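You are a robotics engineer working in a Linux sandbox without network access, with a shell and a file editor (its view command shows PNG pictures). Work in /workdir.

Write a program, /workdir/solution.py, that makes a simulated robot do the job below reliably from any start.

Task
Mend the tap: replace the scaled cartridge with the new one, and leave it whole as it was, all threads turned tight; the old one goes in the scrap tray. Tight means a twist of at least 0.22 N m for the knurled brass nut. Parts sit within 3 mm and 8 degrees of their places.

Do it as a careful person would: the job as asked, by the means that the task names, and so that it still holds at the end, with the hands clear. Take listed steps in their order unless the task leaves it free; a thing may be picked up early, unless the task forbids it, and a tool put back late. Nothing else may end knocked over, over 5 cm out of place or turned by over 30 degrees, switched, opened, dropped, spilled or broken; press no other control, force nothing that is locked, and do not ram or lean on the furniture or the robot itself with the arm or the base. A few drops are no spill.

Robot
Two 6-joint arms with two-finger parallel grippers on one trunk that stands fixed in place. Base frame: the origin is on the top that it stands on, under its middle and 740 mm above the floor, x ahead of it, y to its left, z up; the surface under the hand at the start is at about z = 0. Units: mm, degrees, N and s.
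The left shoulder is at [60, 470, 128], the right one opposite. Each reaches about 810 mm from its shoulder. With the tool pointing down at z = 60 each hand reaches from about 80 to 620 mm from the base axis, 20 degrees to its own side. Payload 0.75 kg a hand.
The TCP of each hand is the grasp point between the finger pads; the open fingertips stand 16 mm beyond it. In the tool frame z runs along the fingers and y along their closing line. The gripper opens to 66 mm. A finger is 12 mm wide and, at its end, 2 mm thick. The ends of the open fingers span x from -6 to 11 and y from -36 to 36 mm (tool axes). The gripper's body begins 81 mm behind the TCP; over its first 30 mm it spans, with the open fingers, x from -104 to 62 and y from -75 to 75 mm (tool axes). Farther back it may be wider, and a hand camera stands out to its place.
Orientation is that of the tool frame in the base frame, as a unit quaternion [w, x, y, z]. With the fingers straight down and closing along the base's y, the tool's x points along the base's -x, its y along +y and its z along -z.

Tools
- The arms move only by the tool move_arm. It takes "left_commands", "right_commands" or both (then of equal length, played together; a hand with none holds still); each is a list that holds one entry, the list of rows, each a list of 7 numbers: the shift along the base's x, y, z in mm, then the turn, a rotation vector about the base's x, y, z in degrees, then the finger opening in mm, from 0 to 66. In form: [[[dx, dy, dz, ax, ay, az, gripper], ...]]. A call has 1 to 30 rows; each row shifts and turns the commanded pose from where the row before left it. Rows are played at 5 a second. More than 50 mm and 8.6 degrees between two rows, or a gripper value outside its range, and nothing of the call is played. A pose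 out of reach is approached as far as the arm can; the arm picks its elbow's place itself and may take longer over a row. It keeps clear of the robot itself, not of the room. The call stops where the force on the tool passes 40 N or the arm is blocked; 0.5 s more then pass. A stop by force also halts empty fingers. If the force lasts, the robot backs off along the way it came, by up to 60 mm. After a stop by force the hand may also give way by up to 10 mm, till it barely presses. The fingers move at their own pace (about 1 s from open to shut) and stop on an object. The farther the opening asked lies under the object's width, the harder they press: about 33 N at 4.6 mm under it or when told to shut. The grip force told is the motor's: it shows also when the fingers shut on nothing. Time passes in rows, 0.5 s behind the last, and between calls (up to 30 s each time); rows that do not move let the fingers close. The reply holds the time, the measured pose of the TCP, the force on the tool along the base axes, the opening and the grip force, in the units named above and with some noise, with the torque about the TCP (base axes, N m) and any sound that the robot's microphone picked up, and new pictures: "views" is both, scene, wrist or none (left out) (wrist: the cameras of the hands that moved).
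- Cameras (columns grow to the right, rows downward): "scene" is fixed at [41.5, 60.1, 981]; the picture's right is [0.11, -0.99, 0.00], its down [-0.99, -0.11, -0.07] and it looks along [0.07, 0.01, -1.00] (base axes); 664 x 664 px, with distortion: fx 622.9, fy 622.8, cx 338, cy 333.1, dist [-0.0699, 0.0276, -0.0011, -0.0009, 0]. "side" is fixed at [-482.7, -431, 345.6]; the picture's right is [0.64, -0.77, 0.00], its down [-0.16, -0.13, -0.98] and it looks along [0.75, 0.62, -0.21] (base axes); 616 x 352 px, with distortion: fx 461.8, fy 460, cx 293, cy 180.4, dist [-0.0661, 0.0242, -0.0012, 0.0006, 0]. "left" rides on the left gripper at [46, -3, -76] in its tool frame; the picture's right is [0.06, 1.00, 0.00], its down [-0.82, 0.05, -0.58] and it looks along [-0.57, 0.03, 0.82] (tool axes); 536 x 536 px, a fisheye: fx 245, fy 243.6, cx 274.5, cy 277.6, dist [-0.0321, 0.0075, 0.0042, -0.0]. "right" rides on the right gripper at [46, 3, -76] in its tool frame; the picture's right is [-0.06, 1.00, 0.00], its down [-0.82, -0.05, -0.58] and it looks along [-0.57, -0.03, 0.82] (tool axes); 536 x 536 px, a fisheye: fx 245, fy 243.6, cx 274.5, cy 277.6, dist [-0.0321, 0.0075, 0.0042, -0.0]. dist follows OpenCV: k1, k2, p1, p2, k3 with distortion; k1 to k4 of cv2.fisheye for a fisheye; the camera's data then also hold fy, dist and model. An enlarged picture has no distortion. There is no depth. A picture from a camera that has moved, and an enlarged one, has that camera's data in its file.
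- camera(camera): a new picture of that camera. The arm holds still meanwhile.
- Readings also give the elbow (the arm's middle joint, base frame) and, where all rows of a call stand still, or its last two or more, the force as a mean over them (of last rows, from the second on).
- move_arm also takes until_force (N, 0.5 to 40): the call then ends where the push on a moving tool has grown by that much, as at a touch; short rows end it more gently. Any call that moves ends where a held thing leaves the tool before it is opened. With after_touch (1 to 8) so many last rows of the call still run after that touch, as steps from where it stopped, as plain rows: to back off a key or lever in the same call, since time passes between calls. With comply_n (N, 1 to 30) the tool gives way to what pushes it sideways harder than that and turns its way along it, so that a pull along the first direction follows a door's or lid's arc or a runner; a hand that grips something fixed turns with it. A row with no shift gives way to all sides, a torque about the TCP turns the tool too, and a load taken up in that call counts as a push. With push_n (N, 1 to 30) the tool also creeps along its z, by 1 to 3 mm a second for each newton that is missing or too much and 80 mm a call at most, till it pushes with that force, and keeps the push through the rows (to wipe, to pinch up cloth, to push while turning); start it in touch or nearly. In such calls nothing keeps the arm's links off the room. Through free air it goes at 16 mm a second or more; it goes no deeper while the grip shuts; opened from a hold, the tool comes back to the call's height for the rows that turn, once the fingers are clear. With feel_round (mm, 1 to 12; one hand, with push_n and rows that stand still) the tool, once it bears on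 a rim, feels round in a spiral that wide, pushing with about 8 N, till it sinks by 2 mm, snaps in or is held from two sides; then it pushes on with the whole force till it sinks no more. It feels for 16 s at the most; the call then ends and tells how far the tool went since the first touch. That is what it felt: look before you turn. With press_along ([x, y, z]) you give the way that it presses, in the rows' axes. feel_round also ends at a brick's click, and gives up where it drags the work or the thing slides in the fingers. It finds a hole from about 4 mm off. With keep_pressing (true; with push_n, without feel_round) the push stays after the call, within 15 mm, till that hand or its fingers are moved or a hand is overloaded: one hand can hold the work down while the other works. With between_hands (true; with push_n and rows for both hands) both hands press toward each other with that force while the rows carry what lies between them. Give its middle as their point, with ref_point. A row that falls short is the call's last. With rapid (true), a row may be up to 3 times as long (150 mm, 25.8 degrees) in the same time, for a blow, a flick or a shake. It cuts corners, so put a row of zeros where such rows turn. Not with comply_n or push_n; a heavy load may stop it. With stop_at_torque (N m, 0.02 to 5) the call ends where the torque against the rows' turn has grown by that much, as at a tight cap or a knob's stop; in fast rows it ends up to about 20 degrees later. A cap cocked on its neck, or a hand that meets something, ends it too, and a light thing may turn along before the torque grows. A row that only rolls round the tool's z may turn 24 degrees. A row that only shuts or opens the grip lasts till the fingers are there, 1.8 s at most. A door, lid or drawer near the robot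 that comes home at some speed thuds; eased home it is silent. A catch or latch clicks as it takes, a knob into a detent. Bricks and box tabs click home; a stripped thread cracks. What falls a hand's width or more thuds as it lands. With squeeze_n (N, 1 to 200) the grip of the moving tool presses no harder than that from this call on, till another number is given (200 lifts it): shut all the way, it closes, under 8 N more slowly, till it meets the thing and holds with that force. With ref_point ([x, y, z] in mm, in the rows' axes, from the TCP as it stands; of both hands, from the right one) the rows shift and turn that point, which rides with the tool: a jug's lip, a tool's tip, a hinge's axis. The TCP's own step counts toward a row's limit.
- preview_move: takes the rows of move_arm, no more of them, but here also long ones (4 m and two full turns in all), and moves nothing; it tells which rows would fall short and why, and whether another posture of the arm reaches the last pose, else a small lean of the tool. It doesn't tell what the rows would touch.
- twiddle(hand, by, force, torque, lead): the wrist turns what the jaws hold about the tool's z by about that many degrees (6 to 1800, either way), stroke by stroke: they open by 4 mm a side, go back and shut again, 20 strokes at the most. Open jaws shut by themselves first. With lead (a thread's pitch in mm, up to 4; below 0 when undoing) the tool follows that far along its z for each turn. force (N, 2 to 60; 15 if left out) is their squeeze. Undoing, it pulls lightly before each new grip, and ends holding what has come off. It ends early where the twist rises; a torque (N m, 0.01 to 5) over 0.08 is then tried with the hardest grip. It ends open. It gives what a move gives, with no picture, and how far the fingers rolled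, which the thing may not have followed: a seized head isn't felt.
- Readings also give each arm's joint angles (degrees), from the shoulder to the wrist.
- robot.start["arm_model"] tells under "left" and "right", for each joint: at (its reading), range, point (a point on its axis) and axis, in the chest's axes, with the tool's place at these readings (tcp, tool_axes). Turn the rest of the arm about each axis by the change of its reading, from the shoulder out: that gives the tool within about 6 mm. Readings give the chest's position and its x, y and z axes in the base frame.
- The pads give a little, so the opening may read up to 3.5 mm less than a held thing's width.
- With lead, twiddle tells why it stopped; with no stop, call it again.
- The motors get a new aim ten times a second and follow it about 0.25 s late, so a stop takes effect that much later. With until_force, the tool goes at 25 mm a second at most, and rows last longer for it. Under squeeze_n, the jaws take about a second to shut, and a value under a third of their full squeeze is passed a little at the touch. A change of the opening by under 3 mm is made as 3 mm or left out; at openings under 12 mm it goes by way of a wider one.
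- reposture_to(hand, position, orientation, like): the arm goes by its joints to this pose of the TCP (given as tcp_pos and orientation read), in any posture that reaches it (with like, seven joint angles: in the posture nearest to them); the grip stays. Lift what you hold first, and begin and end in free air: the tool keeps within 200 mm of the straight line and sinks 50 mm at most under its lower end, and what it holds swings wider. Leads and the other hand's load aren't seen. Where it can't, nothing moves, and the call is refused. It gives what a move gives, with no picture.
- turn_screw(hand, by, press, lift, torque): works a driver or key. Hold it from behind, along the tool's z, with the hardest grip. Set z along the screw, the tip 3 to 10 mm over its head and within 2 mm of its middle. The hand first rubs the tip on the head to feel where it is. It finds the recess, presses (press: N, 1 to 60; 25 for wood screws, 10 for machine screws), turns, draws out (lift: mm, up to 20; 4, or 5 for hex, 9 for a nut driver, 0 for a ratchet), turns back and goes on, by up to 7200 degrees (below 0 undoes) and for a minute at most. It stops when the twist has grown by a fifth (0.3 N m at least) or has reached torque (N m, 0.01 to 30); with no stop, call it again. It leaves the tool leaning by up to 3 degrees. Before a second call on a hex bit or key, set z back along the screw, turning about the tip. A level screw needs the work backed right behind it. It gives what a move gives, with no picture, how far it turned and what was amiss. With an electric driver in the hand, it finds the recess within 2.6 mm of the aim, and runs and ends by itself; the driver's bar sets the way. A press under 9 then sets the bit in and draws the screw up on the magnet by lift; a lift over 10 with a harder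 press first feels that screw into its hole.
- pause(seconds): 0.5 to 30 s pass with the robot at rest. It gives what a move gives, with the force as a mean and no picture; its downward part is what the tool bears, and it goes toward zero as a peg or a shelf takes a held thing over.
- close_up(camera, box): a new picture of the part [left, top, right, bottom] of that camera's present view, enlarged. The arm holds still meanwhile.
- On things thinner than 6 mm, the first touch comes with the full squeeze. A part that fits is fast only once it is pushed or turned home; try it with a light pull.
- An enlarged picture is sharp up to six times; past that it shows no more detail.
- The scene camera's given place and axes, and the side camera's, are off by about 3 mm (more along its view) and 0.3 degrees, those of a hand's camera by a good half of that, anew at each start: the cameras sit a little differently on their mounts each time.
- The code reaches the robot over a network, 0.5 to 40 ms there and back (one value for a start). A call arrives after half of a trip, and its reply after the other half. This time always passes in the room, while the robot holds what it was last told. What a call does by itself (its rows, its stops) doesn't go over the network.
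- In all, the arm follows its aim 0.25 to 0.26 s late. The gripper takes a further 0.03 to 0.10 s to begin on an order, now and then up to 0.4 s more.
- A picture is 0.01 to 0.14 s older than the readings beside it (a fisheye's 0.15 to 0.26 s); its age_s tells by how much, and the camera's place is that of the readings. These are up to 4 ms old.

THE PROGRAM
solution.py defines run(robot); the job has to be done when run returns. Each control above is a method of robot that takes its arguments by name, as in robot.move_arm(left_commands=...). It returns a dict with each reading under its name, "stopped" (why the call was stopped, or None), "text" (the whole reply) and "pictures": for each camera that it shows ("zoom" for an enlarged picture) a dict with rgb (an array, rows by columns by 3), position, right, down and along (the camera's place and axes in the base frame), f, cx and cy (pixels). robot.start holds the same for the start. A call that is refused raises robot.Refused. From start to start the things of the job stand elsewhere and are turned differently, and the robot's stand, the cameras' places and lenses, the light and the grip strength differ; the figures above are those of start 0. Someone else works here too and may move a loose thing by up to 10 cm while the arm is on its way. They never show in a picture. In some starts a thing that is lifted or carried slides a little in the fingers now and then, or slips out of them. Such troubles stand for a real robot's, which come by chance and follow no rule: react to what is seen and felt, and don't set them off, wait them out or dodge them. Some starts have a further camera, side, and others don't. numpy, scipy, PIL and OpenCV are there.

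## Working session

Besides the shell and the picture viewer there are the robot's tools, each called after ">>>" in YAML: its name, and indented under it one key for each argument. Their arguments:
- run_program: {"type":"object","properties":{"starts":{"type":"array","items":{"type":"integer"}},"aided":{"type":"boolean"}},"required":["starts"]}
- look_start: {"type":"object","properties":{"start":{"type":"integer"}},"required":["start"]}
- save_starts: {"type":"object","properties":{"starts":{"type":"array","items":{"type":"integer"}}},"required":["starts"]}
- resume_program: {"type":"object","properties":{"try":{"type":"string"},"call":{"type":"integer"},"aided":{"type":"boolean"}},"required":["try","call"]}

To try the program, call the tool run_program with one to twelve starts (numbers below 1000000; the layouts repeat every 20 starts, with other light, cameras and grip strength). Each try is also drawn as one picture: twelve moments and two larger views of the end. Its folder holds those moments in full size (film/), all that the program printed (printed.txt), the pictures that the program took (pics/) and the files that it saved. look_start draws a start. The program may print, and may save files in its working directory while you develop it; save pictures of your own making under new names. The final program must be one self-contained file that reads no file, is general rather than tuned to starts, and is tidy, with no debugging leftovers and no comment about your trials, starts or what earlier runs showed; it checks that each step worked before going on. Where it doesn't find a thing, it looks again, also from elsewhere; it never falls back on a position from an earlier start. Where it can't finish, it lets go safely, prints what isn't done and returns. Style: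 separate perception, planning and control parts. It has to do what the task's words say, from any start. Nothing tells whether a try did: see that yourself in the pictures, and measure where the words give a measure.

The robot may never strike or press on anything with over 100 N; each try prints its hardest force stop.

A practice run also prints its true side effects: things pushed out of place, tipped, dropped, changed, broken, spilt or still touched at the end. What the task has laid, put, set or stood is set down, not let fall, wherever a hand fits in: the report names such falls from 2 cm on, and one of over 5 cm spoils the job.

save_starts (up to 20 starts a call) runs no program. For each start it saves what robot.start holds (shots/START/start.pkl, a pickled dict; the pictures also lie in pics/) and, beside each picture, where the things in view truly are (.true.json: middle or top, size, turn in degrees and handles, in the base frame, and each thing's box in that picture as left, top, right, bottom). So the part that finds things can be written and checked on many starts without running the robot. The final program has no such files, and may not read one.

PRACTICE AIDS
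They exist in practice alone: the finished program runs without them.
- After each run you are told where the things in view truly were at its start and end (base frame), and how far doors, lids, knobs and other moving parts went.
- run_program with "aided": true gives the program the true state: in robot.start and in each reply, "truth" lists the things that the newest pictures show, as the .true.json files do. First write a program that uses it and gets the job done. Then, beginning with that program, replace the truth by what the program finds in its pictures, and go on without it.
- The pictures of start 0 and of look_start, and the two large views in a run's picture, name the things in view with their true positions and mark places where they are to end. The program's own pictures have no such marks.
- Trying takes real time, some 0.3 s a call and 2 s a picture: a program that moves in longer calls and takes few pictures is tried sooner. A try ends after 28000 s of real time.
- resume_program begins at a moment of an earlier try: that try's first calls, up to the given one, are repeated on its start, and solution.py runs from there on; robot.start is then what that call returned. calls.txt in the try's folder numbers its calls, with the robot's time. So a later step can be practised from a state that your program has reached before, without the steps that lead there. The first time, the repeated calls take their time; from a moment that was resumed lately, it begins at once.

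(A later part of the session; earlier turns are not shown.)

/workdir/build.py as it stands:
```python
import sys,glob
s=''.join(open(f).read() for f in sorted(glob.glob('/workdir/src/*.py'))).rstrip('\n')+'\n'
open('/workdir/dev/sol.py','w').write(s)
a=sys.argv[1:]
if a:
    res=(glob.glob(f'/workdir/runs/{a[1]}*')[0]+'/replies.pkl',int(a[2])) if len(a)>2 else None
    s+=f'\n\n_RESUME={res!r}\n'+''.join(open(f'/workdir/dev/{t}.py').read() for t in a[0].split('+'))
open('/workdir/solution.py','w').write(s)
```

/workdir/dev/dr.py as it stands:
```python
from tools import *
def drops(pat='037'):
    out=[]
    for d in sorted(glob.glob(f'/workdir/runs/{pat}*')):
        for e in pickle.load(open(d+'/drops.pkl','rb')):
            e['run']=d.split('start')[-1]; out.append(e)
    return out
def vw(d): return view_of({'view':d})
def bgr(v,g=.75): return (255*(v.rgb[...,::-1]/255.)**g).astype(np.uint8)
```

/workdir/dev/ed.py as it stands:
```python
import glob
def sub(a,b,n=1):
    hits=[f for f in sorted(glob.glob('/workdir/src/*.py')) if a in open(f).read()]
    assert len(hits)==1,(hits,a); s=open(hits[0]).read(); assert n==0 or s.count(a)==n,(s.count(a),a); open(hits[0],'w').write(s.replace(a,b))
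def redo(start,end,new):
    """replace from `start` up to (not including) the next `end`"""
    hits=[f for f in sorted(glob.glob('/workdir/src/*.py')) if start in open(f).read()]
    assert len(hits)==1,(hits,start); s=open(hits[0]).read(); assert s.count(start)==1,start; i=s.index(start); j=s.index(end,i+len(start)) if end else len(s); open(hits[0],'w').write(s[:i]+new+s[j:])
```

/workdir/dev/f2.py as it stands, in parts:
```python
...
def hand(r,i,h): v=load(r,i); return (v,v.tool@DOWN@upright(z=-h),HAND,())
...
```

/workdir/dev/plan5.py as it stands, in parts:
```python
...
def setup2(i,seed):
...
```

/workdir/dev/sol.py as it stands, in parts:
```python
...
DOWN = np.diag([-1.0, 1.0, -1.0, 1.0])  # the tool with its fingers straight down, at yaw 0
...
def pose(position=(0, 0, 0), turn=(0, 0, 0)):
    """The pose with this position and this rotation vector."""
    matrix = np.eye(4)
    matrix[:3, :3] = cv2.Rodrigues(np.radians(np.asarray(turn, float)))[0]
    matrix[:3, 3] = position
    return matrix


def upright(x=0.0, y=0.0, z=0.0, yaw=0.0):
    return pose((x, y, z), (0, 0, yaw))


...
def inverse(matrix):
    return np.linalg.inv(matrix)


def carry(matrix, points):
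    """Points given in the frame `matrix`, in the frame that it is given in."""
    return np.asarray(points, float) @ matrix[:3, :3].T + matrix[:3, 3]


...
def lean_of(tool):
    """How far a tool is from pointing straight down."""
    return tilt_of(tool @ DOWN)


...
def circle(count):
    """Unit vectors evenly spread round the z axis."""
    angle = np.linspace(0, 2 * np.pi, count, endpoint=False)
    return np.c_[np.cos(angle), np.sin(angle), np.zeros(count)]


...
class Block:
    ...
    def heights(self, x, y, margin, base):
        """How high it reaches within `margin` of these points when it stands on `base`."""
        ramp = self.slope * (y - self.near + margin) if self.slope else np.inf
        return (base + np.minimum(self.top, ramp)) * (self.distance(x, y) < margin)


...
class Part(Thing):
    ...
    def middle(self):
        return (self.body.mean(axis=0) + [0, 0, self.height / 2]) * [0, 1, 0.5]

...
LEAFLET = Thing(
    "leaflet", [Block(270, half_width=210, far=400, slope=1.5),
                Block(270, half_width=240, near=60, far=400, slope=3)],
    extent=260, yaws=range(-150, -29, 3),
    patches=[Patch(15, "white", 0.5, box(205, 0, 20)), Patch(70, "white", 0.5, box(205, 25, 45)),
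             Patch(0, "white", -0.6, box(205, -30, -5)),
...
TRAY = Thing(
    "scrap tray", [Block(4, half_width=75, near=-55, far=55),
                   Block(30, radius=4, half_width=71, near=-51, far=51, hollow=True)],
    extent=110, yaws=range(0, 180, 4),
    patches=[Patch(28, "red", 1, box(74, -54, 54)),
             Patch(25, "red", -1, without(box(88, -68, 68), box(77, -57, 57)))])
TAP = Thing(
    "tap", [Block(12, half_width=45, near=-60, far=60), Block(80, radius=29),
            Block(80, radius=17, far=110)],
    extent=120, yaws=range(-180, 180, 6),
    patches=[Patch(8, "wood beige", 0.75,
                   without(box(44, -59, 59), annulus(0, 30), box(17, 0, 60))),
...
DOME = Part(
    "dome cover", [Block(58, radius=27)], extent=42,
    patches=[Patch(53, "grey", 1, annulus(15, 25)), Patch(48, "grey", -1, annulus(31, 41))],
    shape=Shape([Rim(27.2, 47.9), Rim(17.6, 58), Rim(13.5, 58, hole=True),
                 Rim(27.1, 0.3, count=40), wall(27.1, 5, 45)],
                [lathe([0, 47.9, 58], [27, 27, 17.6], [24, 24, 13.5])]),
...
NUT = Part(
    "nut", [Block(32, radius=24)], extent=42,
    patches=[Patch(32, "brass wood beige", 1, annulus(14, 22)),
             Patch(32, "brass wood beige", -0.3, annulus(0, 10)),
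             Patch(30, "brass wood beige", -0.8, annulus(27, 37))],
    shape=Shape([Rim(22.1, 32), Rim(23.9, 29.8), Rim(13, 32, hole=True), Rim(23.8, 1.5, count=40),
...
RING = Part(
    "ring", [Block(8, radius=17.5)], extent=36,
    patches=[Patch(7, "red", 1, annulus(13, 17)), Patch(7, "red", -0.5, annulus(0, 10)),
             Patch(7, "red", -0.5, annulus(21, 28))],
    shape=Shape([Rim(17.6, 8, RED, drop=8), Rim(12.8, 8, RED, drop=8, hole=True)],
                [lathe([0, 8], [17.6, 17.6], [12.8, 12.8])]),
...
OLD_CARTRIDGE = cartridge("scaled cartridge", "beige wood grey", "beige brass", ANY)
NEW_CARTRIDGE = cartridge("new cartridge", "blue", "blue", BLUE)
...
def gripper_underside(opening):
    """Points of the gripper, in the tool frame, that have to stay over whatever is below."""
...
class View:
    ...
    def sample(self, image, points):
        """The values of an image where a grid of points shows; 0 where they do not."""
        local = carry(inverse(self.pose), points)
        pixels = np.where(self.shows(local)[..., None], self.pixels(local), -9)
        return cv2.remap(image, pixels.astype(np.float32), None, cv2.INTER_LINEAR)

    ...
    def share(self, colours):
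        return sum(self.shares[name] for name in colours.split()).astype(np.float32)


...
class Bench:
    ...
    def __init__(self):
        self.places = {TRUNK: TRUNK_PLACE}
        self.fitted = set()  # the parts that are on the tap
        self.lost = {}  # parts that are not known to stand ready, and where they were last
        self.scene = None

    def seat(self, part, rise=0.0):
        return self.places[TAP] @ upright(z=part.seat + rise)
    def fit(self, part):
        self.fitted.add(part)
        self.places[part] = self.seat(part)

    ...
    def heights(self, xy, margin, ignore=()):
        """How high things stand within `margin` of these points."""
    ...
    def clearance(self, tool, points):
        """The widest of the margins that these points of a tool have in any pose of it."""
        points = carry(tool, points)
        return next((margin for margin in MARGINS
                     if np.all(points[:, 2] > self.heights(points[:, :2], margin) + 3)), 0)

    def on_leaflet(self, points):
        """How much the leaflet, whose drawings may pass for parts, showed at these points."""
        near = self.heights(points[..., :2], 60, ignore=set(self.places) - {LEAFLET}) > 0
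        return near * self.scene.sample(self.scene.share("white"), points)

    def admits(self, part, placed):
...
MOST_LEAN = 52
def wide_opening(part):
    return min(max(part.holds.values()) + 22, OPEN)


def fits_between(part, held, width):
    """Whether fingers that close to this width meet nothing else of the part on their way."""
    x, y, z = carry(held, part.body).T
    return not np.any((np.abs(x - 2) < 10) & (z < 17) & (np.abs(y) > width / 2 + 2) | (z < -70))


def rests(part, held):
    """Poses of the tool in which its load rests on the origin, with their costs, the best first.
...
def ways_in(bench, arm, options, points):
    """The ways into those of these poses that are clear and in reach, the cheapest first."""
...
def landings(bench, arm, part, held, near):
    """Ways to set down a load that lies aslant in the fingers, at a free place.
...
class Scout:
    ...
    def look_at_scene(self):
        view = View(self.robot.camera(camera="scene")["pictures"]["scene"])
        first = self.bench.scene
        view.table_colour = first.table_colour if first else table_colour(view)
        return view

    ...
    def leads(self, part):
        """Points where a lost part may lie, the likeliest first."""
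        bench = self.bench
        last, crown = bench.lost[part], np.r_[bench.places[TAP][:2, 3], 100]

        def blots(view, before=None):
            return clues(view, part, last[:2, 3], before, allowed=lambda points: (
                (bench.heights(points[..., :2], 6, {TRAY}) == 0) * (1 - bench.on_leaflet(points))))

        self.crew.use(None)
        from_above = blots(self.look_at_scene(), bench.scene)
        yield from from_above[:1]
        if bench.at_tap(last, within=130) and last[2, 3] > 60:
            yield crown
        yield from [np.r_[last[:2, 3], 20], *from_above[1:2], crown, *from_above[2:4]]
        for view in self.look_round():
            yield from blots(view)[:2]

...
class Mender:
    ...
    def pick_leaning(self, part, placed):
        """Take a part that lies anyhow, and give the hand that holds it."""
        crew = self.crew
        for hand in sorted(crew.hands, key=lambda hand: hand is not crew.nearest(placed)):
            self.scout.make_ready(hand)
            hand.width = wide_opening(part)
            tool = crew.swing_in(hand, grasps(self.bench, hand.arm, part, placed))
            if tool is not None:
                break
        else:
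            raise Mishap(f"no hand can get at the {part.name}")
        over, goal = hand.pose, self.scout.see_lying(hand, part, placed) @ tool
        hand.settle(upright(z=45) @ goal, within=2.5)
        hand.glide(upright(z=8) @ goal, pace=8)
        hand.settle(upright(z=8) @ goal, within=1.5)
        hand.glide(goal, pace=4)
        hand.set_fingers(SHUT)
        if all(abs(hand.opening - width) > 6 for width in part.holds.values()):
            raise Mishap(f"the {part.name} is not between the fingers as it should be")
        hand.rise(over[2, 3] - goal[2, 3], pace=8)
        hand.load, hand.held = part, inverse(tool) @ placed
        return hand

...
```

View /workdir/view/b.png

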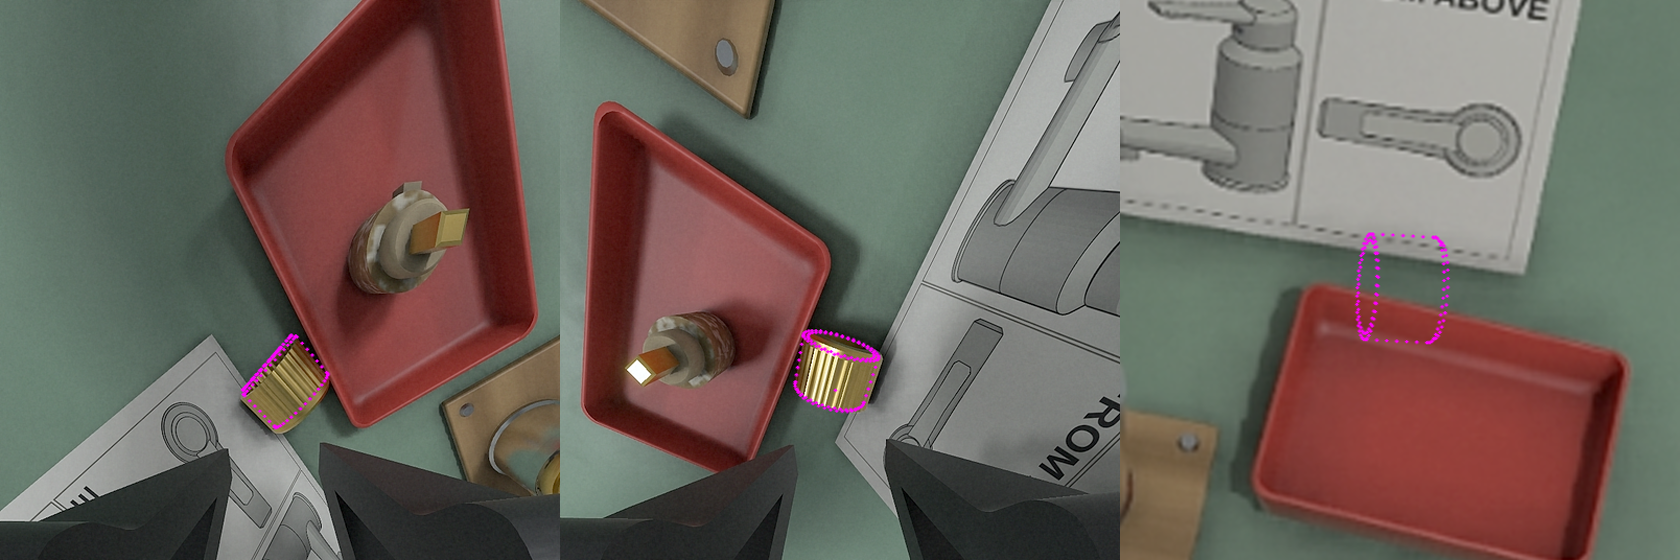

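```bash
cd /workdir; cat src/e3_leaning.py; sed -n 184,226p src/c1_shapes.py; sed -n 47,110p src/c2_things.py; sed -n 134,150p src/c2_things.py
```

```text
# ======================================================================================
# Planning: grips with a leaning hand, for parts that have fallen over or stand awkwardly
# ======================================================================================

MOST_LEAN = 52


def wide_opening(part):
    return min(max(part.holds.values()) + 22, OPEN)


def fits_between(part, held, width):
    """Whether fingers that close to this width meet nothing else of the part on their way."""
    x, y, z = carry(held, part.body).T
    return not np.any((np.abs(x - 2) < 10) & (z < 17) & (np.abs(y) > width / 2 + 2) | (z < -70))


def rests(part, held):
    """Poses of the tool in which its load rests on the origin, with their costs, the best first.

    Let go, the load falls onto its foot if it is tilted by less than `tipping`, and else onto its
    side, from where it has to be taken once more.
    """
    tipping = np.degrees(np.arctan2(part.radius - abs(part.middle[1]), part.middle[2]))
    gripper, options = gripper_underside(wide_opening(part)), []
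    for lean in np.linspace(-MOST_LEAN, MOST_LEAN, 17):
        tool = pose(turn=(0, lean, 0)) @ DOWN
        load, own = carry(tool @ held, part.body)[:, 2], carry(tool, gripper)[:, 2]
        x, y, z = carry(tool @ held, part.middle)
        floor, tilt = min(load.min(), own.min()), tilt_of(tool @ held)
        awkward = (max(load.min() + 3 - own.min(), 0)
                   + max(z - floor - np.hypot(part.radius, part.middle[2]), 0))
        cost = np.interp(tilt, (0, 0.3 * tipping, 0.75 * tipping, tipping, 86, 180),
                         (0, 6, 40, 110, 110, 500))
        cost += (lean / 15) ** 2 + 0.3 * np.ptp(load) + 6 * awkward
        options.append((cost, pose((-x, -y, -floor)) @ tool))
    return sorted(options, key=SCORE)


def ways_in(bench, arm, options, points):
    """The ways into those of these poses that are clear and in reach, the cheapest first."""
    for _, tool in sorted(options, key=SCORE):
        way = bench.swing(arm, tool, points)
        if (way[0][2, 3] < arm.ceiling(way[0][:2, 3]) + 12 and arm.reaches(way)
                and all(bench.clearance(each, points) for each in way[:-1])):
            yield way


def grasps(bench, arm, part, placed):
    """Ways to take a part that lies at this pose, such that it can be stood up afterwards."""
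    gripper, options = gripper_underside(wide_opening(part)), []
    gripper[:, 2] -= 3 * (part is RING)  # for so flat a part the fingertips may graze the table
    for yaw, slant in product(range(0, 360, 15), range(-180, 180, 10)):
        turn = upright(yaw=yaw) @ pose(turn=(0, slant, 0)) @ DOWN
        lean, slope = lean_of(placed @ turn), abs((placed @ turn)[2, 1])
        if lean > MOST_LEAN or slope > 0.3:
            continue
        for (z, width), short in product(part.holds.items(), (4, 9, 15)):
            held = upright(z=short) @ inverse(turn) @ upright(z=-z)
            tool = placed @ inverse(held)
            room = fits_between(part, held, width) and bench.clearance(tool, gripper)
            if room:
                cost = (lean / 14) ** 2 + 100 * slope + (short / 3) ** 2
                cost += abs(z - part.middle[2]) / 2 + rests(part, held)[0][0]
                options.append((cost - room, tool))
    return ways_in(bench, arm, options, gripper)


def landings(bench, arm, part, held, near):
    """Ways to set down a load that lies aslant in the fingers, at a free place.

    A place is better if the hand can lean there the opposite way too, for a further grip.
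    """
    gripper, options = gripper_underside(wide_opening(part)), []
    spots = bench.free_spots([arm], part, near)[::4]
    for cost, rest in rests(part, held)[:5]:
        for (rank, xy), yaw in product(enumerate(spots), range(0, 360, 20)):
            room, opposite = (bench.clearance(upright(*xy, 4, yaw + turn) @ rest, gripper)
                              for turn in (0, 180))
            if room:
                options.append((cost + 0.5 * rank - room - opposite, upright(*xy, 0, yaw) @ rest))
    return ways_in(bench, arm, options, np.vstack([gripper, hull(part, held)]))


@dataclass(eq=False, repr=False)
class Thing:
    """A thing on the bench. Its frame stands upright in the middle of its underside."""
    name: str
    blocks: list
    extent: float = 0.0  # its patches lie within this distance of its middle
    patches: list = ()
    yaws: range = (0,)  # the headings that its patches tell apart


@dataclass(eq=False, repr=False)
class Part(Thing):
    """A part of the tap. Turned as the tap is, it has its handle along +y or its lug along -y."""
    shape: Shape = None
    seat: float = 0.0  # height of its underside when it is in place
    proud: float = 0.0  # how far above that it rests until it is pressed or screwed home
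    entry: float = 0.0  # how far above that it may first touch the tap on its way in
    grip: float = 0.0  # height of the TCP over its underside when it is held
    width: float = 0.0  # the opening of the fingers on it
    grip_yaws: tuple = ()  # how the tool may be turned against it; any way if there are none
    contour: Shape = None  # a simpler shape, by which it is known in any attitude
    colours: str = ""  # those that tell it from the board and the table
    holds: dict = None  # heights at which it may be taken from any side, and its widths there

    @cached_property
    def body(self):
        """Points that are spread evenly through the part."""
        points = np.random.default_rng(0).uniform((-30, -30, 0), (30, 90, 90), (50000, 3))
        return points[np.any([inside(points) for inside in self.contour.solids], axis=0)][:400]

    @property
    def middle(self):
        return (self.body.mean(axis=0) + [0, 0, self.height / 2]) * [0, 1, 0.5]

    @property
    def height(self):
        return max(block.top for block in self.blocks)

    @property
    def radius(self):
        return self.blocks[0].radius


                   Line((-7, 84, 34), (7, 84, 34), (0, 1, 0), count=4)],
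                  [*HUB.solids, bar(8, 12, 84, 19, 0.18, 2.5)]),
    colours="grey", seat=117, proud=2, entry=17, grip=18, width=36.6, grip_yaws=(90, -90),
    holds={6: 38, 12: 37})

DOME = Part(
    "dome cover", [Block(58, radius=27)], extent=42,
    patches=[Patch(53, "grey", 1, annulus(15, 25)), Patch(48, "grey", -1, annulus(31, 41))],
    shape=Shape([Rim(27.2, 47.9), Rim(17.6, 58), Rim(13.5, 58, hole=True),
                 Rim(27.1, 0.3, count=40), wall(27.1, 5, 45)],
                [lathe([0, 47.9, 58], [27, 27, 17.6], [24, 24, 13.5])]),
    contour=turned([0, 48, 58], [27, 27, 17.6], [25, 25, 13.5]),
    colours="grey", seat=58, proud=3, entry=46, grip=42, width=51.8, holds={22: 53, 38: 53})

NUT = Part(
    "nut", [Block(32, radius=24)], extent=42,
    patches=[Patch(32, "brass wood beige", 1, annulus(14, 22)),
             Patch(32, "brass wood beige", -0.3, annulus(0, 10)),
             Patch(30, "brass wood beige", -0.8, annulus(27, 37))],
    shape=Shape([Rim(22.1, 32), Rim(23.9, 29.8), Rim(13, 32, hole=True), Rim(23.8, 1.5, count=40),
                 wall(23.8, 4, 27, count=6)],
                [lathe([0, 29.8, 32], [23.8, 23.8, 22], [19, 19, 13])]),
    contour=turned([0, 29.8, 32], [23.8, 23.8, 22], [21, 21, 13]),
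    colours="brass", seat=72, proud=4, entry=26, grip=27, width=45.4, holds={15: 46})

RING = Part(
    "ring", [Block(8, radius=17.5)], extent=36,
    patches=[Patch(7, "red", 1, annulus(13, 17)), Patch(7, "red", -0.5, annulus(0, 10)),
             Patch(7, "red", -0.5, annulus(21, 28))],
    shape=Shape([Rim(17.6, 8, RED, drop=8), Rim(12.8, 8, RED, drop=8, hole=True)],
                [lathe([0, 8], [17.6, 17.6], [12.8, 12.8])]),
    contour=turned([0, 8], [17.6, 17.6], [12.8, 12.8]),
    colours="red", seat=90, entry=18, grip=20, width=33.7, holds={5: 34})

CARTRIDGE_SOLIDS = [lathe([0, 42, 42.1, 60], [17.5, 17.5, 12, 10.6]),
                    bar(4.2, -4.2, 4.2, 70, 0, 14.5)]
LUG = Shape([Line((-2.8, y, 40), (2.8, y, 40), (0, -1, 0), count=5) for y in (-18.7, -19.6)],
            CARTRIDGE_SOLIDS)


def cartridge(name, colours, own_colours, cue):
    flats = (-4.57, 4.57)
    stem = [Line((x, y, 62), (x, y, 82), (x, y, 0), count=8) for x in flats for y in flats]
    for half, z in ((4.57, 60), (4.57, 84.3), (3.4, 86)):
        stem += rectangle(half, half, z, ANY, count=5, share=0.7)
    return Part(
        name, [Block(60, radius=18), Block(86, radius=7)], extent=42,
        patches=[Patch(42, colours, 0.4, annulus(9, 17)), Patch(14, colours, 0.4, annulus(9, 17)),
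                 Patch(60, colours, 0.2, annulus(7, 12)),
                 Patch(30, colours, -0.7, annulus(24, 36))],
        shape=Shape([Rim(17.65, 42), Rim(17.65, 0.3, count=40), wall(17.65, 8, 38, cue),
                     Rim(12.1, 42, count=30), Rim(10.7, 60, count=30), *stem], CARTRIDGE_SOLIDS),
        contour=turned([0, 42, 42.1, 60, 60.1, 86], [17.6, 17.6, 12, 11.2, 5.3, 5.3]),
        colours=own_colours, seat=48, entry=32, grip=81, width=8, grip_yaws=(0, 90, 180, -90),
        holds={18: 35, 32: 35, 53: 23})


OLD_CARTRIDGE = cartridge("scaled cartridge", "beige wood grey", "beige brass", ANY)
NEW_CARTRIDGE = cartridge("new cartridge", "blue", "blue", BLUE)
CARTRIDGES = (OLD_CARTRIDGE, NEW_CARTRIDGE)
COVERS = (LEVER, DOME, NUT, RING)  # what lies over the cartridge, from the outside in


def tap_shape(fitted):


def gripper_underside(opening):
    """Points of the gripper, in the tool frame, that have to stay over whatever is below."""
    fingers = [(x, s * (opening / 2 + y), 16 - rise) for rise in (0, 25, 50) for s in (-1, 1)
               for x in (-5 - 0.25 * rise, 9 + 0.2 * rise) for y in (0, 3 + 0.45 * rise)]
    body = [(x, y, -74) for x in np.linspace(-104, 64, 10) for y in np.linspace(-75, 75, 9)
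            if abs(x) < 50 or abs(y) < 40]
    return np.vstack([fingers, body, *(circle(8) * 40 - [0, 0, back] for back in (130, 180))])
```

```bash
cd /workdir; cat dev/plan5.py | head -60; cat dev/resc.sh; cat dev/ex22.py; cat dev/drop.py
```

```text
from plan4 import *
import plan4,sys
def setup2(i,seed):
    rng=np.random.default_rng(seed)
    st=pickle.load(open(f'/workdir/shots/{i}/start.pkl','rb')); b=Bench(); crew=Crew(R(st),b)
    TT=json.load(open(f'/workdir/shots/{i}/pics/000_scene.true.json'))['things']; g=lambda n:[x for x in TT if n in x['name']][0]
    f=[d for d in sorted(glob.glob('/workdir/runs/0[345]*_start*')) if int(d.split('start')[-1])%20==i and os.path.exists(d+'/log.pkl') and os.path.getsize(d+'/log.pkl')>1e6]
    for k in range(len(f)):
        L=pickle.load(open(f[-1-(seed+k)%len(f)]+'/log.pkl','rb'))
        if L[0]['name']=='leaflet': break
    b.scene=view_of(L[0]); b.places[LEAFLET]=L[0]['pose']
    b.places[TAP]=upright(*g('dome')['centre'][:2]+rng.normal(0,3,2)); b.places[TRAY]=upright(*g('tray')['top'][:2],0,g('tray')['yaw'])
    c=[x for x in TT if x['name']=='cartridge']
    if c: b.places[NEW_CARTRIDGE]=upright(*c[0]['centre'][:2],0,c[0]['yaw'])
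    hand=crew.nearest(b.places[TAP]); tap=b.places[TAP][:2,3]
    for part in COVERS:
        xy=b.free_spots([hand.arm],part,tap)[0]; held=inverse(upright(z=part.grip,yaw=-90*(part is LEVER))@DOWN)
        yaw=b.best_yaw(hand.arm,xy,part.grip,twist=hand.arm.twist(tap,-90),load=hull(part,held)); b.places[part]=upright(*xy,0,yaw+90)
    return b,crew
def one(a):
    i,seed=a; b,crew=setup2(i,seed); rng=np.random.default_rng(i+seed*100); out=[]; tap=b.places[TAP]; b.fit(NEW_CARTRIDGE); part=RING; P0=b.places.pop(part)
    for k in range(18):
        P=pose(rng.uniform(65,100)*circle(18)[k])@P0
        if not gap(b,part,P): continue
        res=None; b.places[part]=P
        hands=crew.able(P,tap) or crew.able(P)
        if hands:
            y=b.grip_yaw(hands[0].arm,part,True); a=hands[0].arm; r=np.linalg.norm(P[:2,3]-a.shoulder[:2])
            if y is not None and (r>190 or abs(a.twist(P[:2,3],y))<25 and r>145):
                try: b.route(a,upright(*tap[:2,3],190,-60*np.sign(a.shoulder[1]))@DOWN,b.hover(part,y),gripper_underside(OPEN),120); res='plain'
                except NoWay: res='NOROUTE'
        del b.places[part]
        if res is None: res='lean' if any(next(grasps(b,h.arm,part,P),None) is not None for h in crew.hands) else 'NOGRASP'
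        out.append((res,i,P0[:2,3].round(),P[:2,3].round(),tap[:2,3].round()))
    return out
if __name__=='__main__':
    Rr=sum(Pool(2).map(one,[(i,s) for i in range(20) for s in range(int(sys.argv[1]))],1),[]); print(sorted(collections.Counter(r[0] for r in Rr).items()))
    print(np.mean([np.linalg.norm(r[2]-r[4]) for r in Rr]))
    for r in Rr:
        if 'NO' in r[0]: print(*r)
#!/bin/bash
for d in /workdir/runs/$1*; do echo "== $(basename $d)"; grep -E "!! (like|swing|prev|forced|stopped)|^  [a-z]|^[ST]|thud" $d/log.txt | grep -v "torque grew" | sed -E 's/^ +//; s/!! //; s/likeness //; s/ +/ /g; s/\. /  /g' | cut -c1-150; done

_attempt=Mender.attempt; _PLAN={}
def _att(self,step):
    if not _PLAN:
        rng=_rng(self.scout.robot); _PLAN['i']=-1
        _PLAN['d']={int(i):(rng.uniform(5,70) if rng.random()<.7 else -rng.uniform(15,50)) for i in rng.choice(np.arange(1,11),3,replace=False)}
    _PLAN['i']+=1; i=_PLAN['i']; _DROP.clear()
    if i in _PLAN['d']: _DROP[[0,*COVERS,OLD_CARTRIDGE,NEW_CARTRIDGE,*COVERS[::-1]][i]]=[_PLAN['d'][i]]
    return _attempt(self,step)
Mender.attempt=_att

# forced drops (practice only): _DROP[part] = list of sideways distances at which it is let go
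_DROP={}; _FROM={}
_send=Hand.send
def _dropping_send(self,steps,**options):
    part=self.load
    if not part or self.width>0 or options or not _DROP.get(part):
        _FROM.pop(self.side,None) if not part else None
        return _send(self,steps,**options)
    origin=_FROM.setdefault(self.side,self.pose[:3,3].copy())
    path=self.pose[:3,3]+np.cumsum(np.array(steps)[:,:3],axis=0)
    d=_DROP[part][0]; far=np.flatnonzero((np.linalg.norm(path[:,:2]-origin[:2],axis=1)>d if d>0 else path[:,2]-origin[2]>-d)&(path[:,2]>origin[2]-60)&(len(steps)>3))
    if not len(far): return _send(self,steps,**options)
    k=int(far[0]); _DROP[part].pop(0); _FROM.pop(self.side)
    rows=[[*map(float,s),0.0 if i<k else min(part.width+14,66.)] for i,s in enumerate(steps[:k+3])]
    self.robot.move_arm(**{f"{self.side}_commands":[rows]})
    _send(self,[STILL]*3); print(f"    c{_ST['calls']} !! forced drop of {part.name}: the held thing left the tool")
    self.reply={**self.reply,'stopped':'forced: the held thing left the tool'}
    return 'forced: the held thing left the tool'
Hand.send=_dropping_send
def _rng(robot): return np.random.default_rng(int(robot.start['pictures']['scene']['rgb'].astype(int).sum()))
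```

```bash
cd /workdir/dev; cat > e.py <<'EOF'
from ed import *
redo('''def grasps(bench, arm, part, placed):''','''def landings(''','''def grips(part):
    """How a tool may be turned against a part, with the height of the grip and its width.

    What has rolled up against something may leave only its two ends free.
    """
    for yaw in range(0, 360, 15):
        for slant, (z, width) in product(range(-180, 180, 10), part.holds.items()):
            yield upright(yaw=yaw) @ pose(turn=(0, slant, 0)) @ DOWN, z, width
        for roll in (-90, 90) if part in (DOME, NUT) else ():
            yield upright(yaw=yaw) @ pose(turn=(roll, 0, 0)) @ DOWN, part.height / 2, part.height


def grasps(bench, arm, part, placed):
    """Ways to take a part that lies at this pose, such that it can be stood up afterwards."""
    gripper, options = gripper_underside(wide_opening(part)), []
    gripper[:, 2] -= 3 * (part is RING)  # for so flat a part the fingertips may graze the table
    for turn, z, width in grips(part):
        lean, slope = lean_of(placed @ turn), abs((placed @ turn)[2, 1])
        for short in (4, 9, 15) if lean <= MOST_LEAN and slope <= 0.3 else ():
            held = upright(z=short) @ inverse(turn) @ upright(z=-z)
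            tool = placed @ inverse(held)
            room = fits_between(part, held, width) and bench.clearance(tool, gripper)
            if room:
                cost = (lean / 14) ** 2 + 100 * slope + (short / 3) ** 2
                cost += abs(z - part.middle[2]) / 2 + rests(part, held)[0][0]
                options.append((cost - room, tool))
    return ways_in(bench, arm, options, gripper)


''')
sub('''        if all(abs(hand.opening - width) > 6 for width in part.holds.values()):''',
'''        if all(abs(hand.opening - width) > 6 for *_, width in grips(part)):''')
sub('''        self.scene = None

    def seat''','''        self.scene = self.last_scene = None  # the first and the latest free view from above

    def seat''')
sub('''        """How much the leaflet, whose drawings may pass for parts, showed at these points."""
        near = self.heights(points[..., :2], 60, ignore=set(self.places) - {LEAFLET}) > 0
        return near * self.scene.sample(self.scene.share("white"), points)
''','''        """How much the leaflet, whose drawings may pass for parts, shows at these points."""
        near = self.heights(points[..., :2], 60, ignore=set(self.places) - {LEAFLET}) > 0
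        return near * np.minimum(*(view.sample(view.share("white"), points)
                                   for view in (self.scene, self.last_scene)))
''')
sub('''        from_above = blots(self.look_at_scene(), bench.scene)
''','''        bench.last_scene = self.look_at_scene()
        from_above = blots(bench.last_scene, bench.scene)
''')
EOF
python e.py; cd ..; python build.py dbg; awk 'length>100' src/*.py; cd dev; cat plan4.py | head -30; cat > plan6.py <<'EOF'
from plan5 import *
import sol
G=sol.grips
def one(a):
    i,seed=a; b,crew=setup2(i,seed); rng=np.random.default_rng(i+seed*100); out=[]; tap=b.places[TAP]; b.fit(NEW_CARTRIDGE); b.places[OLD_CARTRIDGE]=upright(z=4)@b.places[TRAY]
    for part in (NUT,DOME):
        P0=b.places.pop(part); r=part.radius
        for k in range(3):
            for _ in range(200):
                xy=tap[:2,3]+rng.uniform(0,1)*(P0[:2,3]-tap[:2,3])+rng.normal(0,35,2); a=rng.uniform(0,360)
                mk=lambda xy:upright(*xy,r,a)@pose(turn=(90,0,0))@pose(-part.middle)
                ring=np.vstack([circle(24)*r+[0,0,z] for z in (0,part.height/2,part.height*.85)])
                free=lambda P:(lambda q:np.all(b.heights(q[:,:2],0.01)<=q[:,2]+.5))(carry(P,ring))
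                if not free(mk(xy)): continue
                d=np.array([np.cos(np.radians(a)),np.sin(np.radians(a))]); n=0
                while n<200 and free(mk(xy+d)): xy=xy+d; n+=1
                if n<200: break
            P=mk(xy); res=[]
            for g in (lambda p:[x for x in G(p) if x[2]!=p.height],G):
                sol.grips=g
                res.append(any(next(grasps(b,h.arm,part,P),None) is not None for h in crew.hands))
                if res[0]: break
            out.append((part.name,'side' if res[0] else 'ends' if res[1] else 'NO',i,xy.round(),round(a),tap[:2,3].round()))
        b.places[part]=P0
    return out
if __name__=='__main__':
    Rr=sum(Pool(2).map(one,[(i,s) for i in range(20) for s in range(int(sys.argv[1]))],1),[]); print(sorted(collections.Counter(r[:2] for r in Rr).items()))
    for r in Rr:
        if 'NO' in r[1]: print(*r)
EOF
time python plan6.py 1
```

```text
from dr import *
from multiprocessing import Pool
import collections
class R:
    def __init__(s,st): s.start=st
def setup(i):
    st=pickle.load(open(f'/workdir/shots/{i}/start.pkl','rb')); b=Bench(); crew=Crew(R(st),b)
    TT=json.load(open(f'/workdir/shots/{i}/pics/000_scene.true.json'))['things']; g=lambda n:[x for x in TT if n in x['name']][0]
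    f=sorted(glob.glob('/workdir/runs/04[1246]_start*')+glob.glob('/workdir/runs/03[3-6]_start*'),reverse=True); f=[d for d in f if int(d.split('start')[-1])%20==i and os.path.exists(d+'/log.pkl')]
    L=pickle.load(open(f[0]+'/log.pkl','rb')); b.scene=view_of(L[0])
    l=g('leaf'); b.places[LEAFLET]=upright(*l['centre'][:2],0,l['yaw'])@upright(y=-96.5+3)
    b.places[TAP]=upright(*g('dome')['centre'][:2]); b.places[TRAY]=upright(*g('tray')['top'][:2],0,g('tray')['yaw'])
    c=[x for x in TT if x['name']=='cartridge']
    if c: b.places[NEW_CARTRIDGE]=upright(*c[0]['centre'][:2],0,c[0]['yaw'])
    hand=crew.nearest(b.places[TAP]); tap=b.places[TAP][:2,3]
    for part in COVERS:
        xy=b.free_spots([hand.arm],part,tap)[0]; held=inverse(upright(z=part.grip,yaw=-90*(part is LEVER))@DOWN)
        yaw=b.best_yaw(hand.arm,xy,part.grip,twist=hand.arm.twist(tap,-90),load=hull(part,held)); b.places[part]=upright(*xy,0,yaw+90)
    return b,crew
def gap(b,part,P):
    pts=carry(P,np.vstack([circle(12)*k.radius+[0,y,0] for k in part.blocks for y in np.arange(k.near,k.far+1,18)]))[:,:2]
    return b.heights(pts,4,{part}).max()==0 and all(np.linalg.norm(pts-s,axis=1).min()>120 for s in([60,470],[60,-470]))
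def one(i):
    b,crew=setup(i); rng=np.random.default_rng(i); out=[]; tap=b.places[TAP]
    for part in (NEW_CARTRIDGE,*COVERS[::-1]):
        P0=b.places.pop(part,None)
        for k in range(0 if P0 is None else 16 if part is RING else 6):
            for _ in range(300):
                P=pose(rng.uniform(50,100)*circle(72)[rng.integers(72)])@P0@upright(yaw=rng.uniform(-30,30))
                if gap(b,part,P): break
[(('dome cover', 'ends'), 6), (('dome cover', 'side'), 54), (('nut', 'NO'), 4), (('nut', 'ends'), 22), (('nut', 'side'), 34)]
nut NO 2 [191. 123.] 228 [271.  50.]
nut NO 3 [ 23. 375.] 107 [221. 100.]
nut NO 8 [201. 263.] 227 [271. 100.]
nut NO 11 [207. 190.] 184 [171.  50.]
real	2m34.462s
user	4m58.101s
sys	0m1.588s
```

>>> run_program:
  starts: [155]

```text
start 155: the program ran to its end; ended at 709 s after 426 calls; force stops 0; side effects: none; picture: runs/058_start155/film.png
truly, at the start (base frame, mm): cartridge middle [106.0, -45.0, 43.0], turned 159.0 degrees; chrome dome cover middle [221.0, 50.0, 87.0], turned -180.0 degrees; chrome tap lever middle [221.0, 82.0, 135.0], turned 180.0 degrees; scrap tray top [276.0, -107.0, 4.0], turned -94.0 degrees; scrap tray middle [276.0, -107.0, 15.0], turned -94.0 degrees; tap leaflet middle [463.0, 78.0, 133.0], turned -89.0 degrees
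truly, at the end (base frame, mm): cartridge middle [221.0, 49.0, 91.0], turned 180.0 degrees; chrome dome cover middle [221.0, 50.0, 87.0], turned 177.0 degrees; chrome tap lever middle [221.0, 82.0, 135.0], turned 180.0 degrees; scaled cartridge middle [274.0, -108.0, 47.0], turned 149.0 degrees; scrap tray top [276.0, -107.0, 4.0], turned -94.0 degrees
  the right arm stopped: stopped in row 5 (right hand): the held thing left the tool; the commanded pose is now the measured one
The tap is mended.
```

```bash
cd /workdir; awk '/^fit the nut/{f=1} f' runs/058_start155/log.txt | grep -v "match nut s0.[2-5]" | head -70 | cut -c1-190
```

```text
fit the nut
   #122 t468 search nut (None,25) s0.80 [278.1 201.7   0.5] y-0.0 t0.0
   #123 t468 match nut s0.78 [279.6 200.2   0.1] y160.3 t0.2 d[-1.8  0.9 -0.4 -0.1 -0.1 -0. ]
    c284 settle x2 [279.7 200.3  65.9] y0 o65.8 M0.07 miss [-0.2 -0.1  0.2  0.2 -0.   0.2]
    c286 settle x1 [279.5 200.3  27. ] y-0 o65.8 M0.01 miss [ 0.1 -0.1  0.2 -0.1 -0.2  0.3]
    c287 set_fingers[0.0] x1 [279.  200.   26.8] y0 o45.4 M-0.02 under [278.9 200.   -0.2]
   #124 t480 match nut s0.81 [210.5  46.8 151.5] y179.1 t0.7 d[-0.7 -1.1  1.1 -0.2  0.2  0. ]
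   #125 t480 match tap s0.91 [211.1  45.2   0.1] y-1.0 t0.3 d[ 0.2  0.4  0.1 -0.   0.2 -0. ]
   cal [ 0.3 -0.3  0.   2.6 -0.1  1.7] [ 0.3 -0.6  0.2] [ 0.5 -0.4 -0.5] [210.9  44.9   0. ] y-1.0 t0.0 res [-0.5 -0.3 -0.1] 1.5
    c291 settle x1 [210.3  43.9 174.2] y19 o45.4 M0.08 miss [-0.   0.1 -0.3  0.  -0.3 -0.1]
    c298 settle x6 [210.7  43.4 127.7] y19 o45.4 M-0.05 miss [-0.4  0.6 -0.8 -0.6 -0.2  0. ]
    c301 touch_down x3 [211.8  41.6 106.6] y19 o45.4 M-0.03 under [212.6  42.2  80.7]
    c302 stir x1 [210.8  44.2 102.2] y20 o45.4 M-0.06 under [211.5  44.8  76.3]
    c304 touch_down x2 [210.8  44.2 102.2] y20 o45.4 M-0.02 under [211.5  44.8  76.3]
    c305 roll[150.0] x1 [212.5  45.6 100.8] y-129 o45.4 M0.06 under [212.8  43.6  74.9]
    c306 set_fingers[66.0] x1 [212.8  45.5 100.7] y-130 o66.1 M0.03 under [213.1  43.5  74.9]
    c307 roll[-149.2] x1 [211.7  45.8  99.3] y19 o66.1 M-0.03 under [212.9  46.2  73.4]
    c310 settle x3 [210.   44.7  99.4] y20 o66.1 M0.07 miss [ 0.8  0.3  1.6 -0.2 -0.2 -0.2]
    c311 set_fingers[0.0] x1 [210.6  44.1  99.5] y20 o45.4 M-0.02 under [211.3  45.2  73.6]
    c312 roll[180.0] x1 [213.   44.9  98.7] y-159 o45.4 M0.10 under [212.4  44.   72.8]
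    c313 set_fingers[66.0] x1 [212.3  46.3  99.9] y-160 o66.1 M0.03 under [211.6  45.6  74. ]
    c314 roll[-179.3] x1 [209.9  46.4 103.4] y19 o66.1 M-0.08 under [210.6  48.   77.5]
    c317 settle x3 [210.9  45.1  99.1] y20 o66.1 M0.07 miss [-0.1 -0.1  1.9 -0.3 -0.1 -0.6]
    c318 set_fingers[0.0] x1 [210.8  44.2  99.1] y20 o45.4 M0.11 under [211.5  45.2  73.2]
    c319 roll[180.0] x1 [212.8  45.2  98.1] y-160 o45.4 M0.10 under [212.3  43.8  72.3]
    c320 set_fingers[66.0] x1 [212.   44.9  98. ] y-160 o66.1 M0.07 under [211.5  43.5  72.2]
    c321 roll[-179.7] x1 [211.2  45.8  96.2] y19 o66.1 M-0.04 under [212.3  46.5  70.3]
    c323 settle x2 [210.4  44.2 100.9] y20 o66.1 M-0.05 miss [ 0.4  0.8  0.1  0.2 -0.1 -0.1]
    c324 set_fingers[0.0] x1 [210.9  44.1 100.7] y20 o45.4 M0.03 under [211.6  45.1  74.8]
    c325 roll[180.0] x1 [212.9  44.5 100.5] y-160 o45.4 M0.08 under [212.2  43.7  74.6]
    c326 set_fingers[66.0] x1 [212.7  44.6 100.4] y-160 o66.1 M0.04 under [211.9  43.9  74.5]
    c327 roll[-179.7] x1 [213.1  45.   99.7] y19 o66.1 M-0.04 under [213.7  46.6  73.8]
    c330 settle x3 [210.5  44.6 101.7] y19 o66.1 M0.02 miss [ 0.4  0.4 -0.7  0.  -0.   0.1]
    c331 set_fingers[0.0] x1 [211.   44.2 101.9] y19 o45.4 M0.02 under [211.6  45.2  76. ]
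    c332 roll[180.0] x1 [212.4  44.8 101.3] y-160 o45.4 M0.07 under [211.5  43.9  75.4]
    c333 set_fingers[66.0] x1 [212.4  44.  101.8] y-161 o66.1 M0.05 under [211.4  42.9  75.9]
    c334 roll[-180.4] x1 [211.3  44.3 104.6] y19 o66.1 M-0.11 under [211.5  45.6  78.7]
    c335 settle x1 [210.4  44.4 101.3] y20 o66.1 M-0.05 miss [ 0.4  0.6 -0.3  0.1 -0.2 -0.3]
    c336 set_fingers[0.0] x1 [210.9  44.3 101.5] y20 o45.4 M-0.05 under [211.7  45.2  75.6]
    c337 roll[180.0] x1 [212.4  44.8 100.7] y-159 o45.4 M0.08 under [211.9  43.6  74.8]
    c338 set_fingers[66.0] x1 [211.5  45.8 100.9] y-159 o66.1 M0.06 under [210.9  44.8  75. ]
    c339 roll[-179.0] x1 [207.9  47.  102.1] y18 o66.1 M-0.07 under [208.6  48.4  76.2]
    c343 settle x4 [210.1  44.3 100.9] y19 o66.1 M0.06 miss [ 0.7  0.7  0.1  0.3 -0.2  0.3]
    c344 set_fingers[0.0] x1 [210.5  44.1 100.8] y19 o45.4 M0.02 under [211.3  44.9  74.9]
    c345 t586.2 !! stopped in row 5 (left hand): the torque grew by the amount asked; the commanded pose is now the measured one / None {'stop_at_torque': 0.15}
    c345 roll[180.0] x1 [210.5  44.8 100.9] y-15 o45.4 M-0.24 under [211.7  45.1  75. ]
    c346 set_fingers[66.0] x1 [210.3  44.5 100.8] y-14 o66.1 M-0.04 under [211.4  44.8  74.9]
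    c347 roll[-33.6] x1 [209.8  45.1 100.7] y19 o66.1 M-0.07 under [210.4  46.   74.8]
    c347 settle x0 [209.8  45.1 100.7] y19 o66.1 M-0.07 miss [ 1.  -0.1  0.3  0.2 -0.3  0.3]
    c348 set_fingers[0.0] x1 [209.7  44.1 100.9] y19 o45.4 M-0.10 under [210.3  44.9  75. ]
    c354 set_fingers[65.4] x1 [210.5  44.9 101.7] y8 o65.2 M-0.00 under [211.3  45.7  75.8]
   #126 t598 match nut s0.64 [211.1  44.8  71.9] y-1.0 t0.2 d[ 0.2 -0.2 -0.1 -0.1  0.2  0. ]
fit the dome cover
   #127 t603 search dome cover (None,25) s0.74 [ 80.  125.8  -1. ] y-0.0 t0.0
   #128 t603 match dome cover s0.78 [ 80.2 123.3  -1.1] y-19.8 t0.2 d[ 1.1 -2.3 -0.1  0.2 -0.   0. ]
    c360 settle x1 [ 80.9 124.6  88.9] y-90 o65.2 M0.06 miss [-0.7 -1.3  1.9 -0.6 -0.1 -0.1]
    c366 settle x5 [ 80.2 122.8  39.8] y-90 o65.2 M-0.03 miss [ 0.1  0.5  1.1 -0.7  0.1  0.3]
    c367 set_fingers[0.0] x1 [ 79.9 122.4  39.7] y-90 o52.4 M-0.02 under [ 80.  123.   -2.3]
   #129 t618 match dome cover s0.80 [211.   45.5 150.6] y-0.3 t0.5 d[ 1.1  0.   2.2 -0.6 -0.6 -0. ]
   #130 t618 match tap s0.70 [210.6  45.1   0.5] y-1.1 t0.1 d[-0.2  0.2  0.5  0.1  0.  -0.1]
   cal [ 0.3 -0.3  0.   2.6 -0.1  1.7] [ 0.3 -0.6  0.2] [ 0.5 -0.4 -0.5] [210.9  45.    0. ] y-1.0 t0.0 res [ 0.1  0.1 -0.4] 1.5
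    c374 settle x4 [210.3  43.  186. ] y-70 o52.4 M-0.01 miss [-0.1  1.5  1.8 -0.4  0.  -0.3]
    c378 settle x3 [210.5  45.  148. ] y-70 o52.4 M-0.02 miss [-0.3 -0.5 -1.2  0.2  0.1 -0.1]
    c383 touch_down x5 [211.1  45.1  99.4] y-70 o52.4 M-0.06 under [212.1  44.6  59.6]
    c387 t645.4 !! None / snap {'push_n': 24, 'press_along': [0, 0, -1]}
    c390 set_fingers[71.8] x1 [210.6  47.4  94. ] y-70 o65.8 M-0.03 under [211.6  47.2  54.2]
   #131 t651 match dome cover s0.80 [211.   44.9  57.5] y-1.0 t0.1 d[ 0.2 -0.  -0.5  0.1  0.1 -0. ]
fit the lever
   #132 t654 search lever (None,25) s0.94 [219.4 260.7   0.1] y20.0 t0.0
   #133 t654 match lever s0.76 [219.6 261.    0.3] y19.9 t0.1 d[ 0.2  0.2  0.2  0.  -0.1 -0.1]
```

```bash
cd /workdir; sed -n 262,276p runs/057_start155/calls.txt | cut -c1-150; grep -E "^c2(6[5-9]|7[0-4]) " runs/057_start155/trace.txt | cut -c1-120; python build.py dbg 057_start155 272
```

```text
262 402.7 s move_arm
263 403.8 s move_arm
264 405.6 s move_arm
265 406.9 s move_arm
266 410.5 s move_arm
267 411.4 s move_arm
268 412.1 s move_arm
269 413.5 s move_arm
270 414.6 s move_arm
271 417.9 s move_arm
272 417.9 s close_up
273 424.3 s move_arm
274 424.3 s camera
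275 430.9 s move_arm
276 430.9 s close_up
c265 t406.9 l n4 [ 4.  -4.8 23.7 -1.3 -1.2  0.1] w0  -> [287.1 206.5  39.1] F[ 0.4  0.8 -4.4] Mz0.04 o46.5  
c266 t410.5 l n15 [ -70.8 -155.6  132.3   -1.7   -0.3   30.5] w0  -> [229.3  67.6 171.9] F[-0.3  1.  -0.3] Mz-0.04 o0.0 
c267 t411.4 l n2 [0. 0. 0. 0. 0. 0.] w0  -> [229.3  67.6 172. ] F[-0.5  1.  -1.4] Mz-0.05 o0.0  
c268 t412.1 l n1 [0.  0.  2.5 0.  0.  0. ] w0  -> [228.7  68.7 172. ] F[-0.6  2.  -1. ] Mz-0.07 o0.0  
c269 t413.5 l n2 [0. 0. 0. 0. 0. 0.] w20  -> [228.7  69.4 173.2] F[-0.5  3.6 -3.1] Mz-0.04 o19.9  
c270 t414.6 l n3 [-0.4  1.1 20.7 -0.7 -0.3  0.1] w20  -> [228.9  69.  186.5] F[ 0.1  0.  -2.7] Mz0.0 o19.9  
c271 t417.9 l n14 [ -6.3 -20.9  -5.1   4.6   0.4 -85.8] w66  -> [224.6  50.  190.8] F[-1.4  4.7 -1.8] Mz0.04 o65.8  
c273 t424.3 l n27 [ 49.1 433.3 129.9  -1.    0.1  70.8] w66  -> [271.6 480.9 322.4] F[-2.1  0.2 -3.9] Mz-0.1 o65.8  
```

>>> resume_program:
  try: "057_start155"
  call: 272

```text
start 155: the program ran to its end; ended at 1189 s after 306 calls; force stops 0; side effects: none; picture: runs/059_start155/film.png
truly, at the start (base frame, mm): cartridge middle [106.0, -45.0, 43.0], turned 159.0 degrees; chrome dome cover middle [221.0, 50.0, 87.0], turned -180.0 degrees; chrome tap lever middle [221.0, 82.0, 135.0], turned 180.0 degrees; scrap tray top [276.0, -107.0, 4.0], turned -94.0 degrees; scrap tray middle [276.0, -107.0, 15.0], turned -94.0 degrees; tap leaflet middle [463.0, 78.0, 133.0], turned -89.0 degrees
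truly, at the end (base frame, mm): cartridge middle [221.0, 48.0, 91.0], turned -179.0 degrees; chrome dome cover middle [221.0, 50.0, 87.0], turned 180.0 degrees; chrome tap lever middle [221.0, 82.0, 135.0], turned 180.0 degrees; scaled cartridge middle [271.0, -112.0, 47.0], turned 150.0 degrees; scrap tray top [270.0, -109.0, 4.0], turned -91.0 degrees
  the left arm stopped: stopped in row 13 (left hand): the held thing left the tool; the commanded pose is now the measured one
The tap is mended.
```

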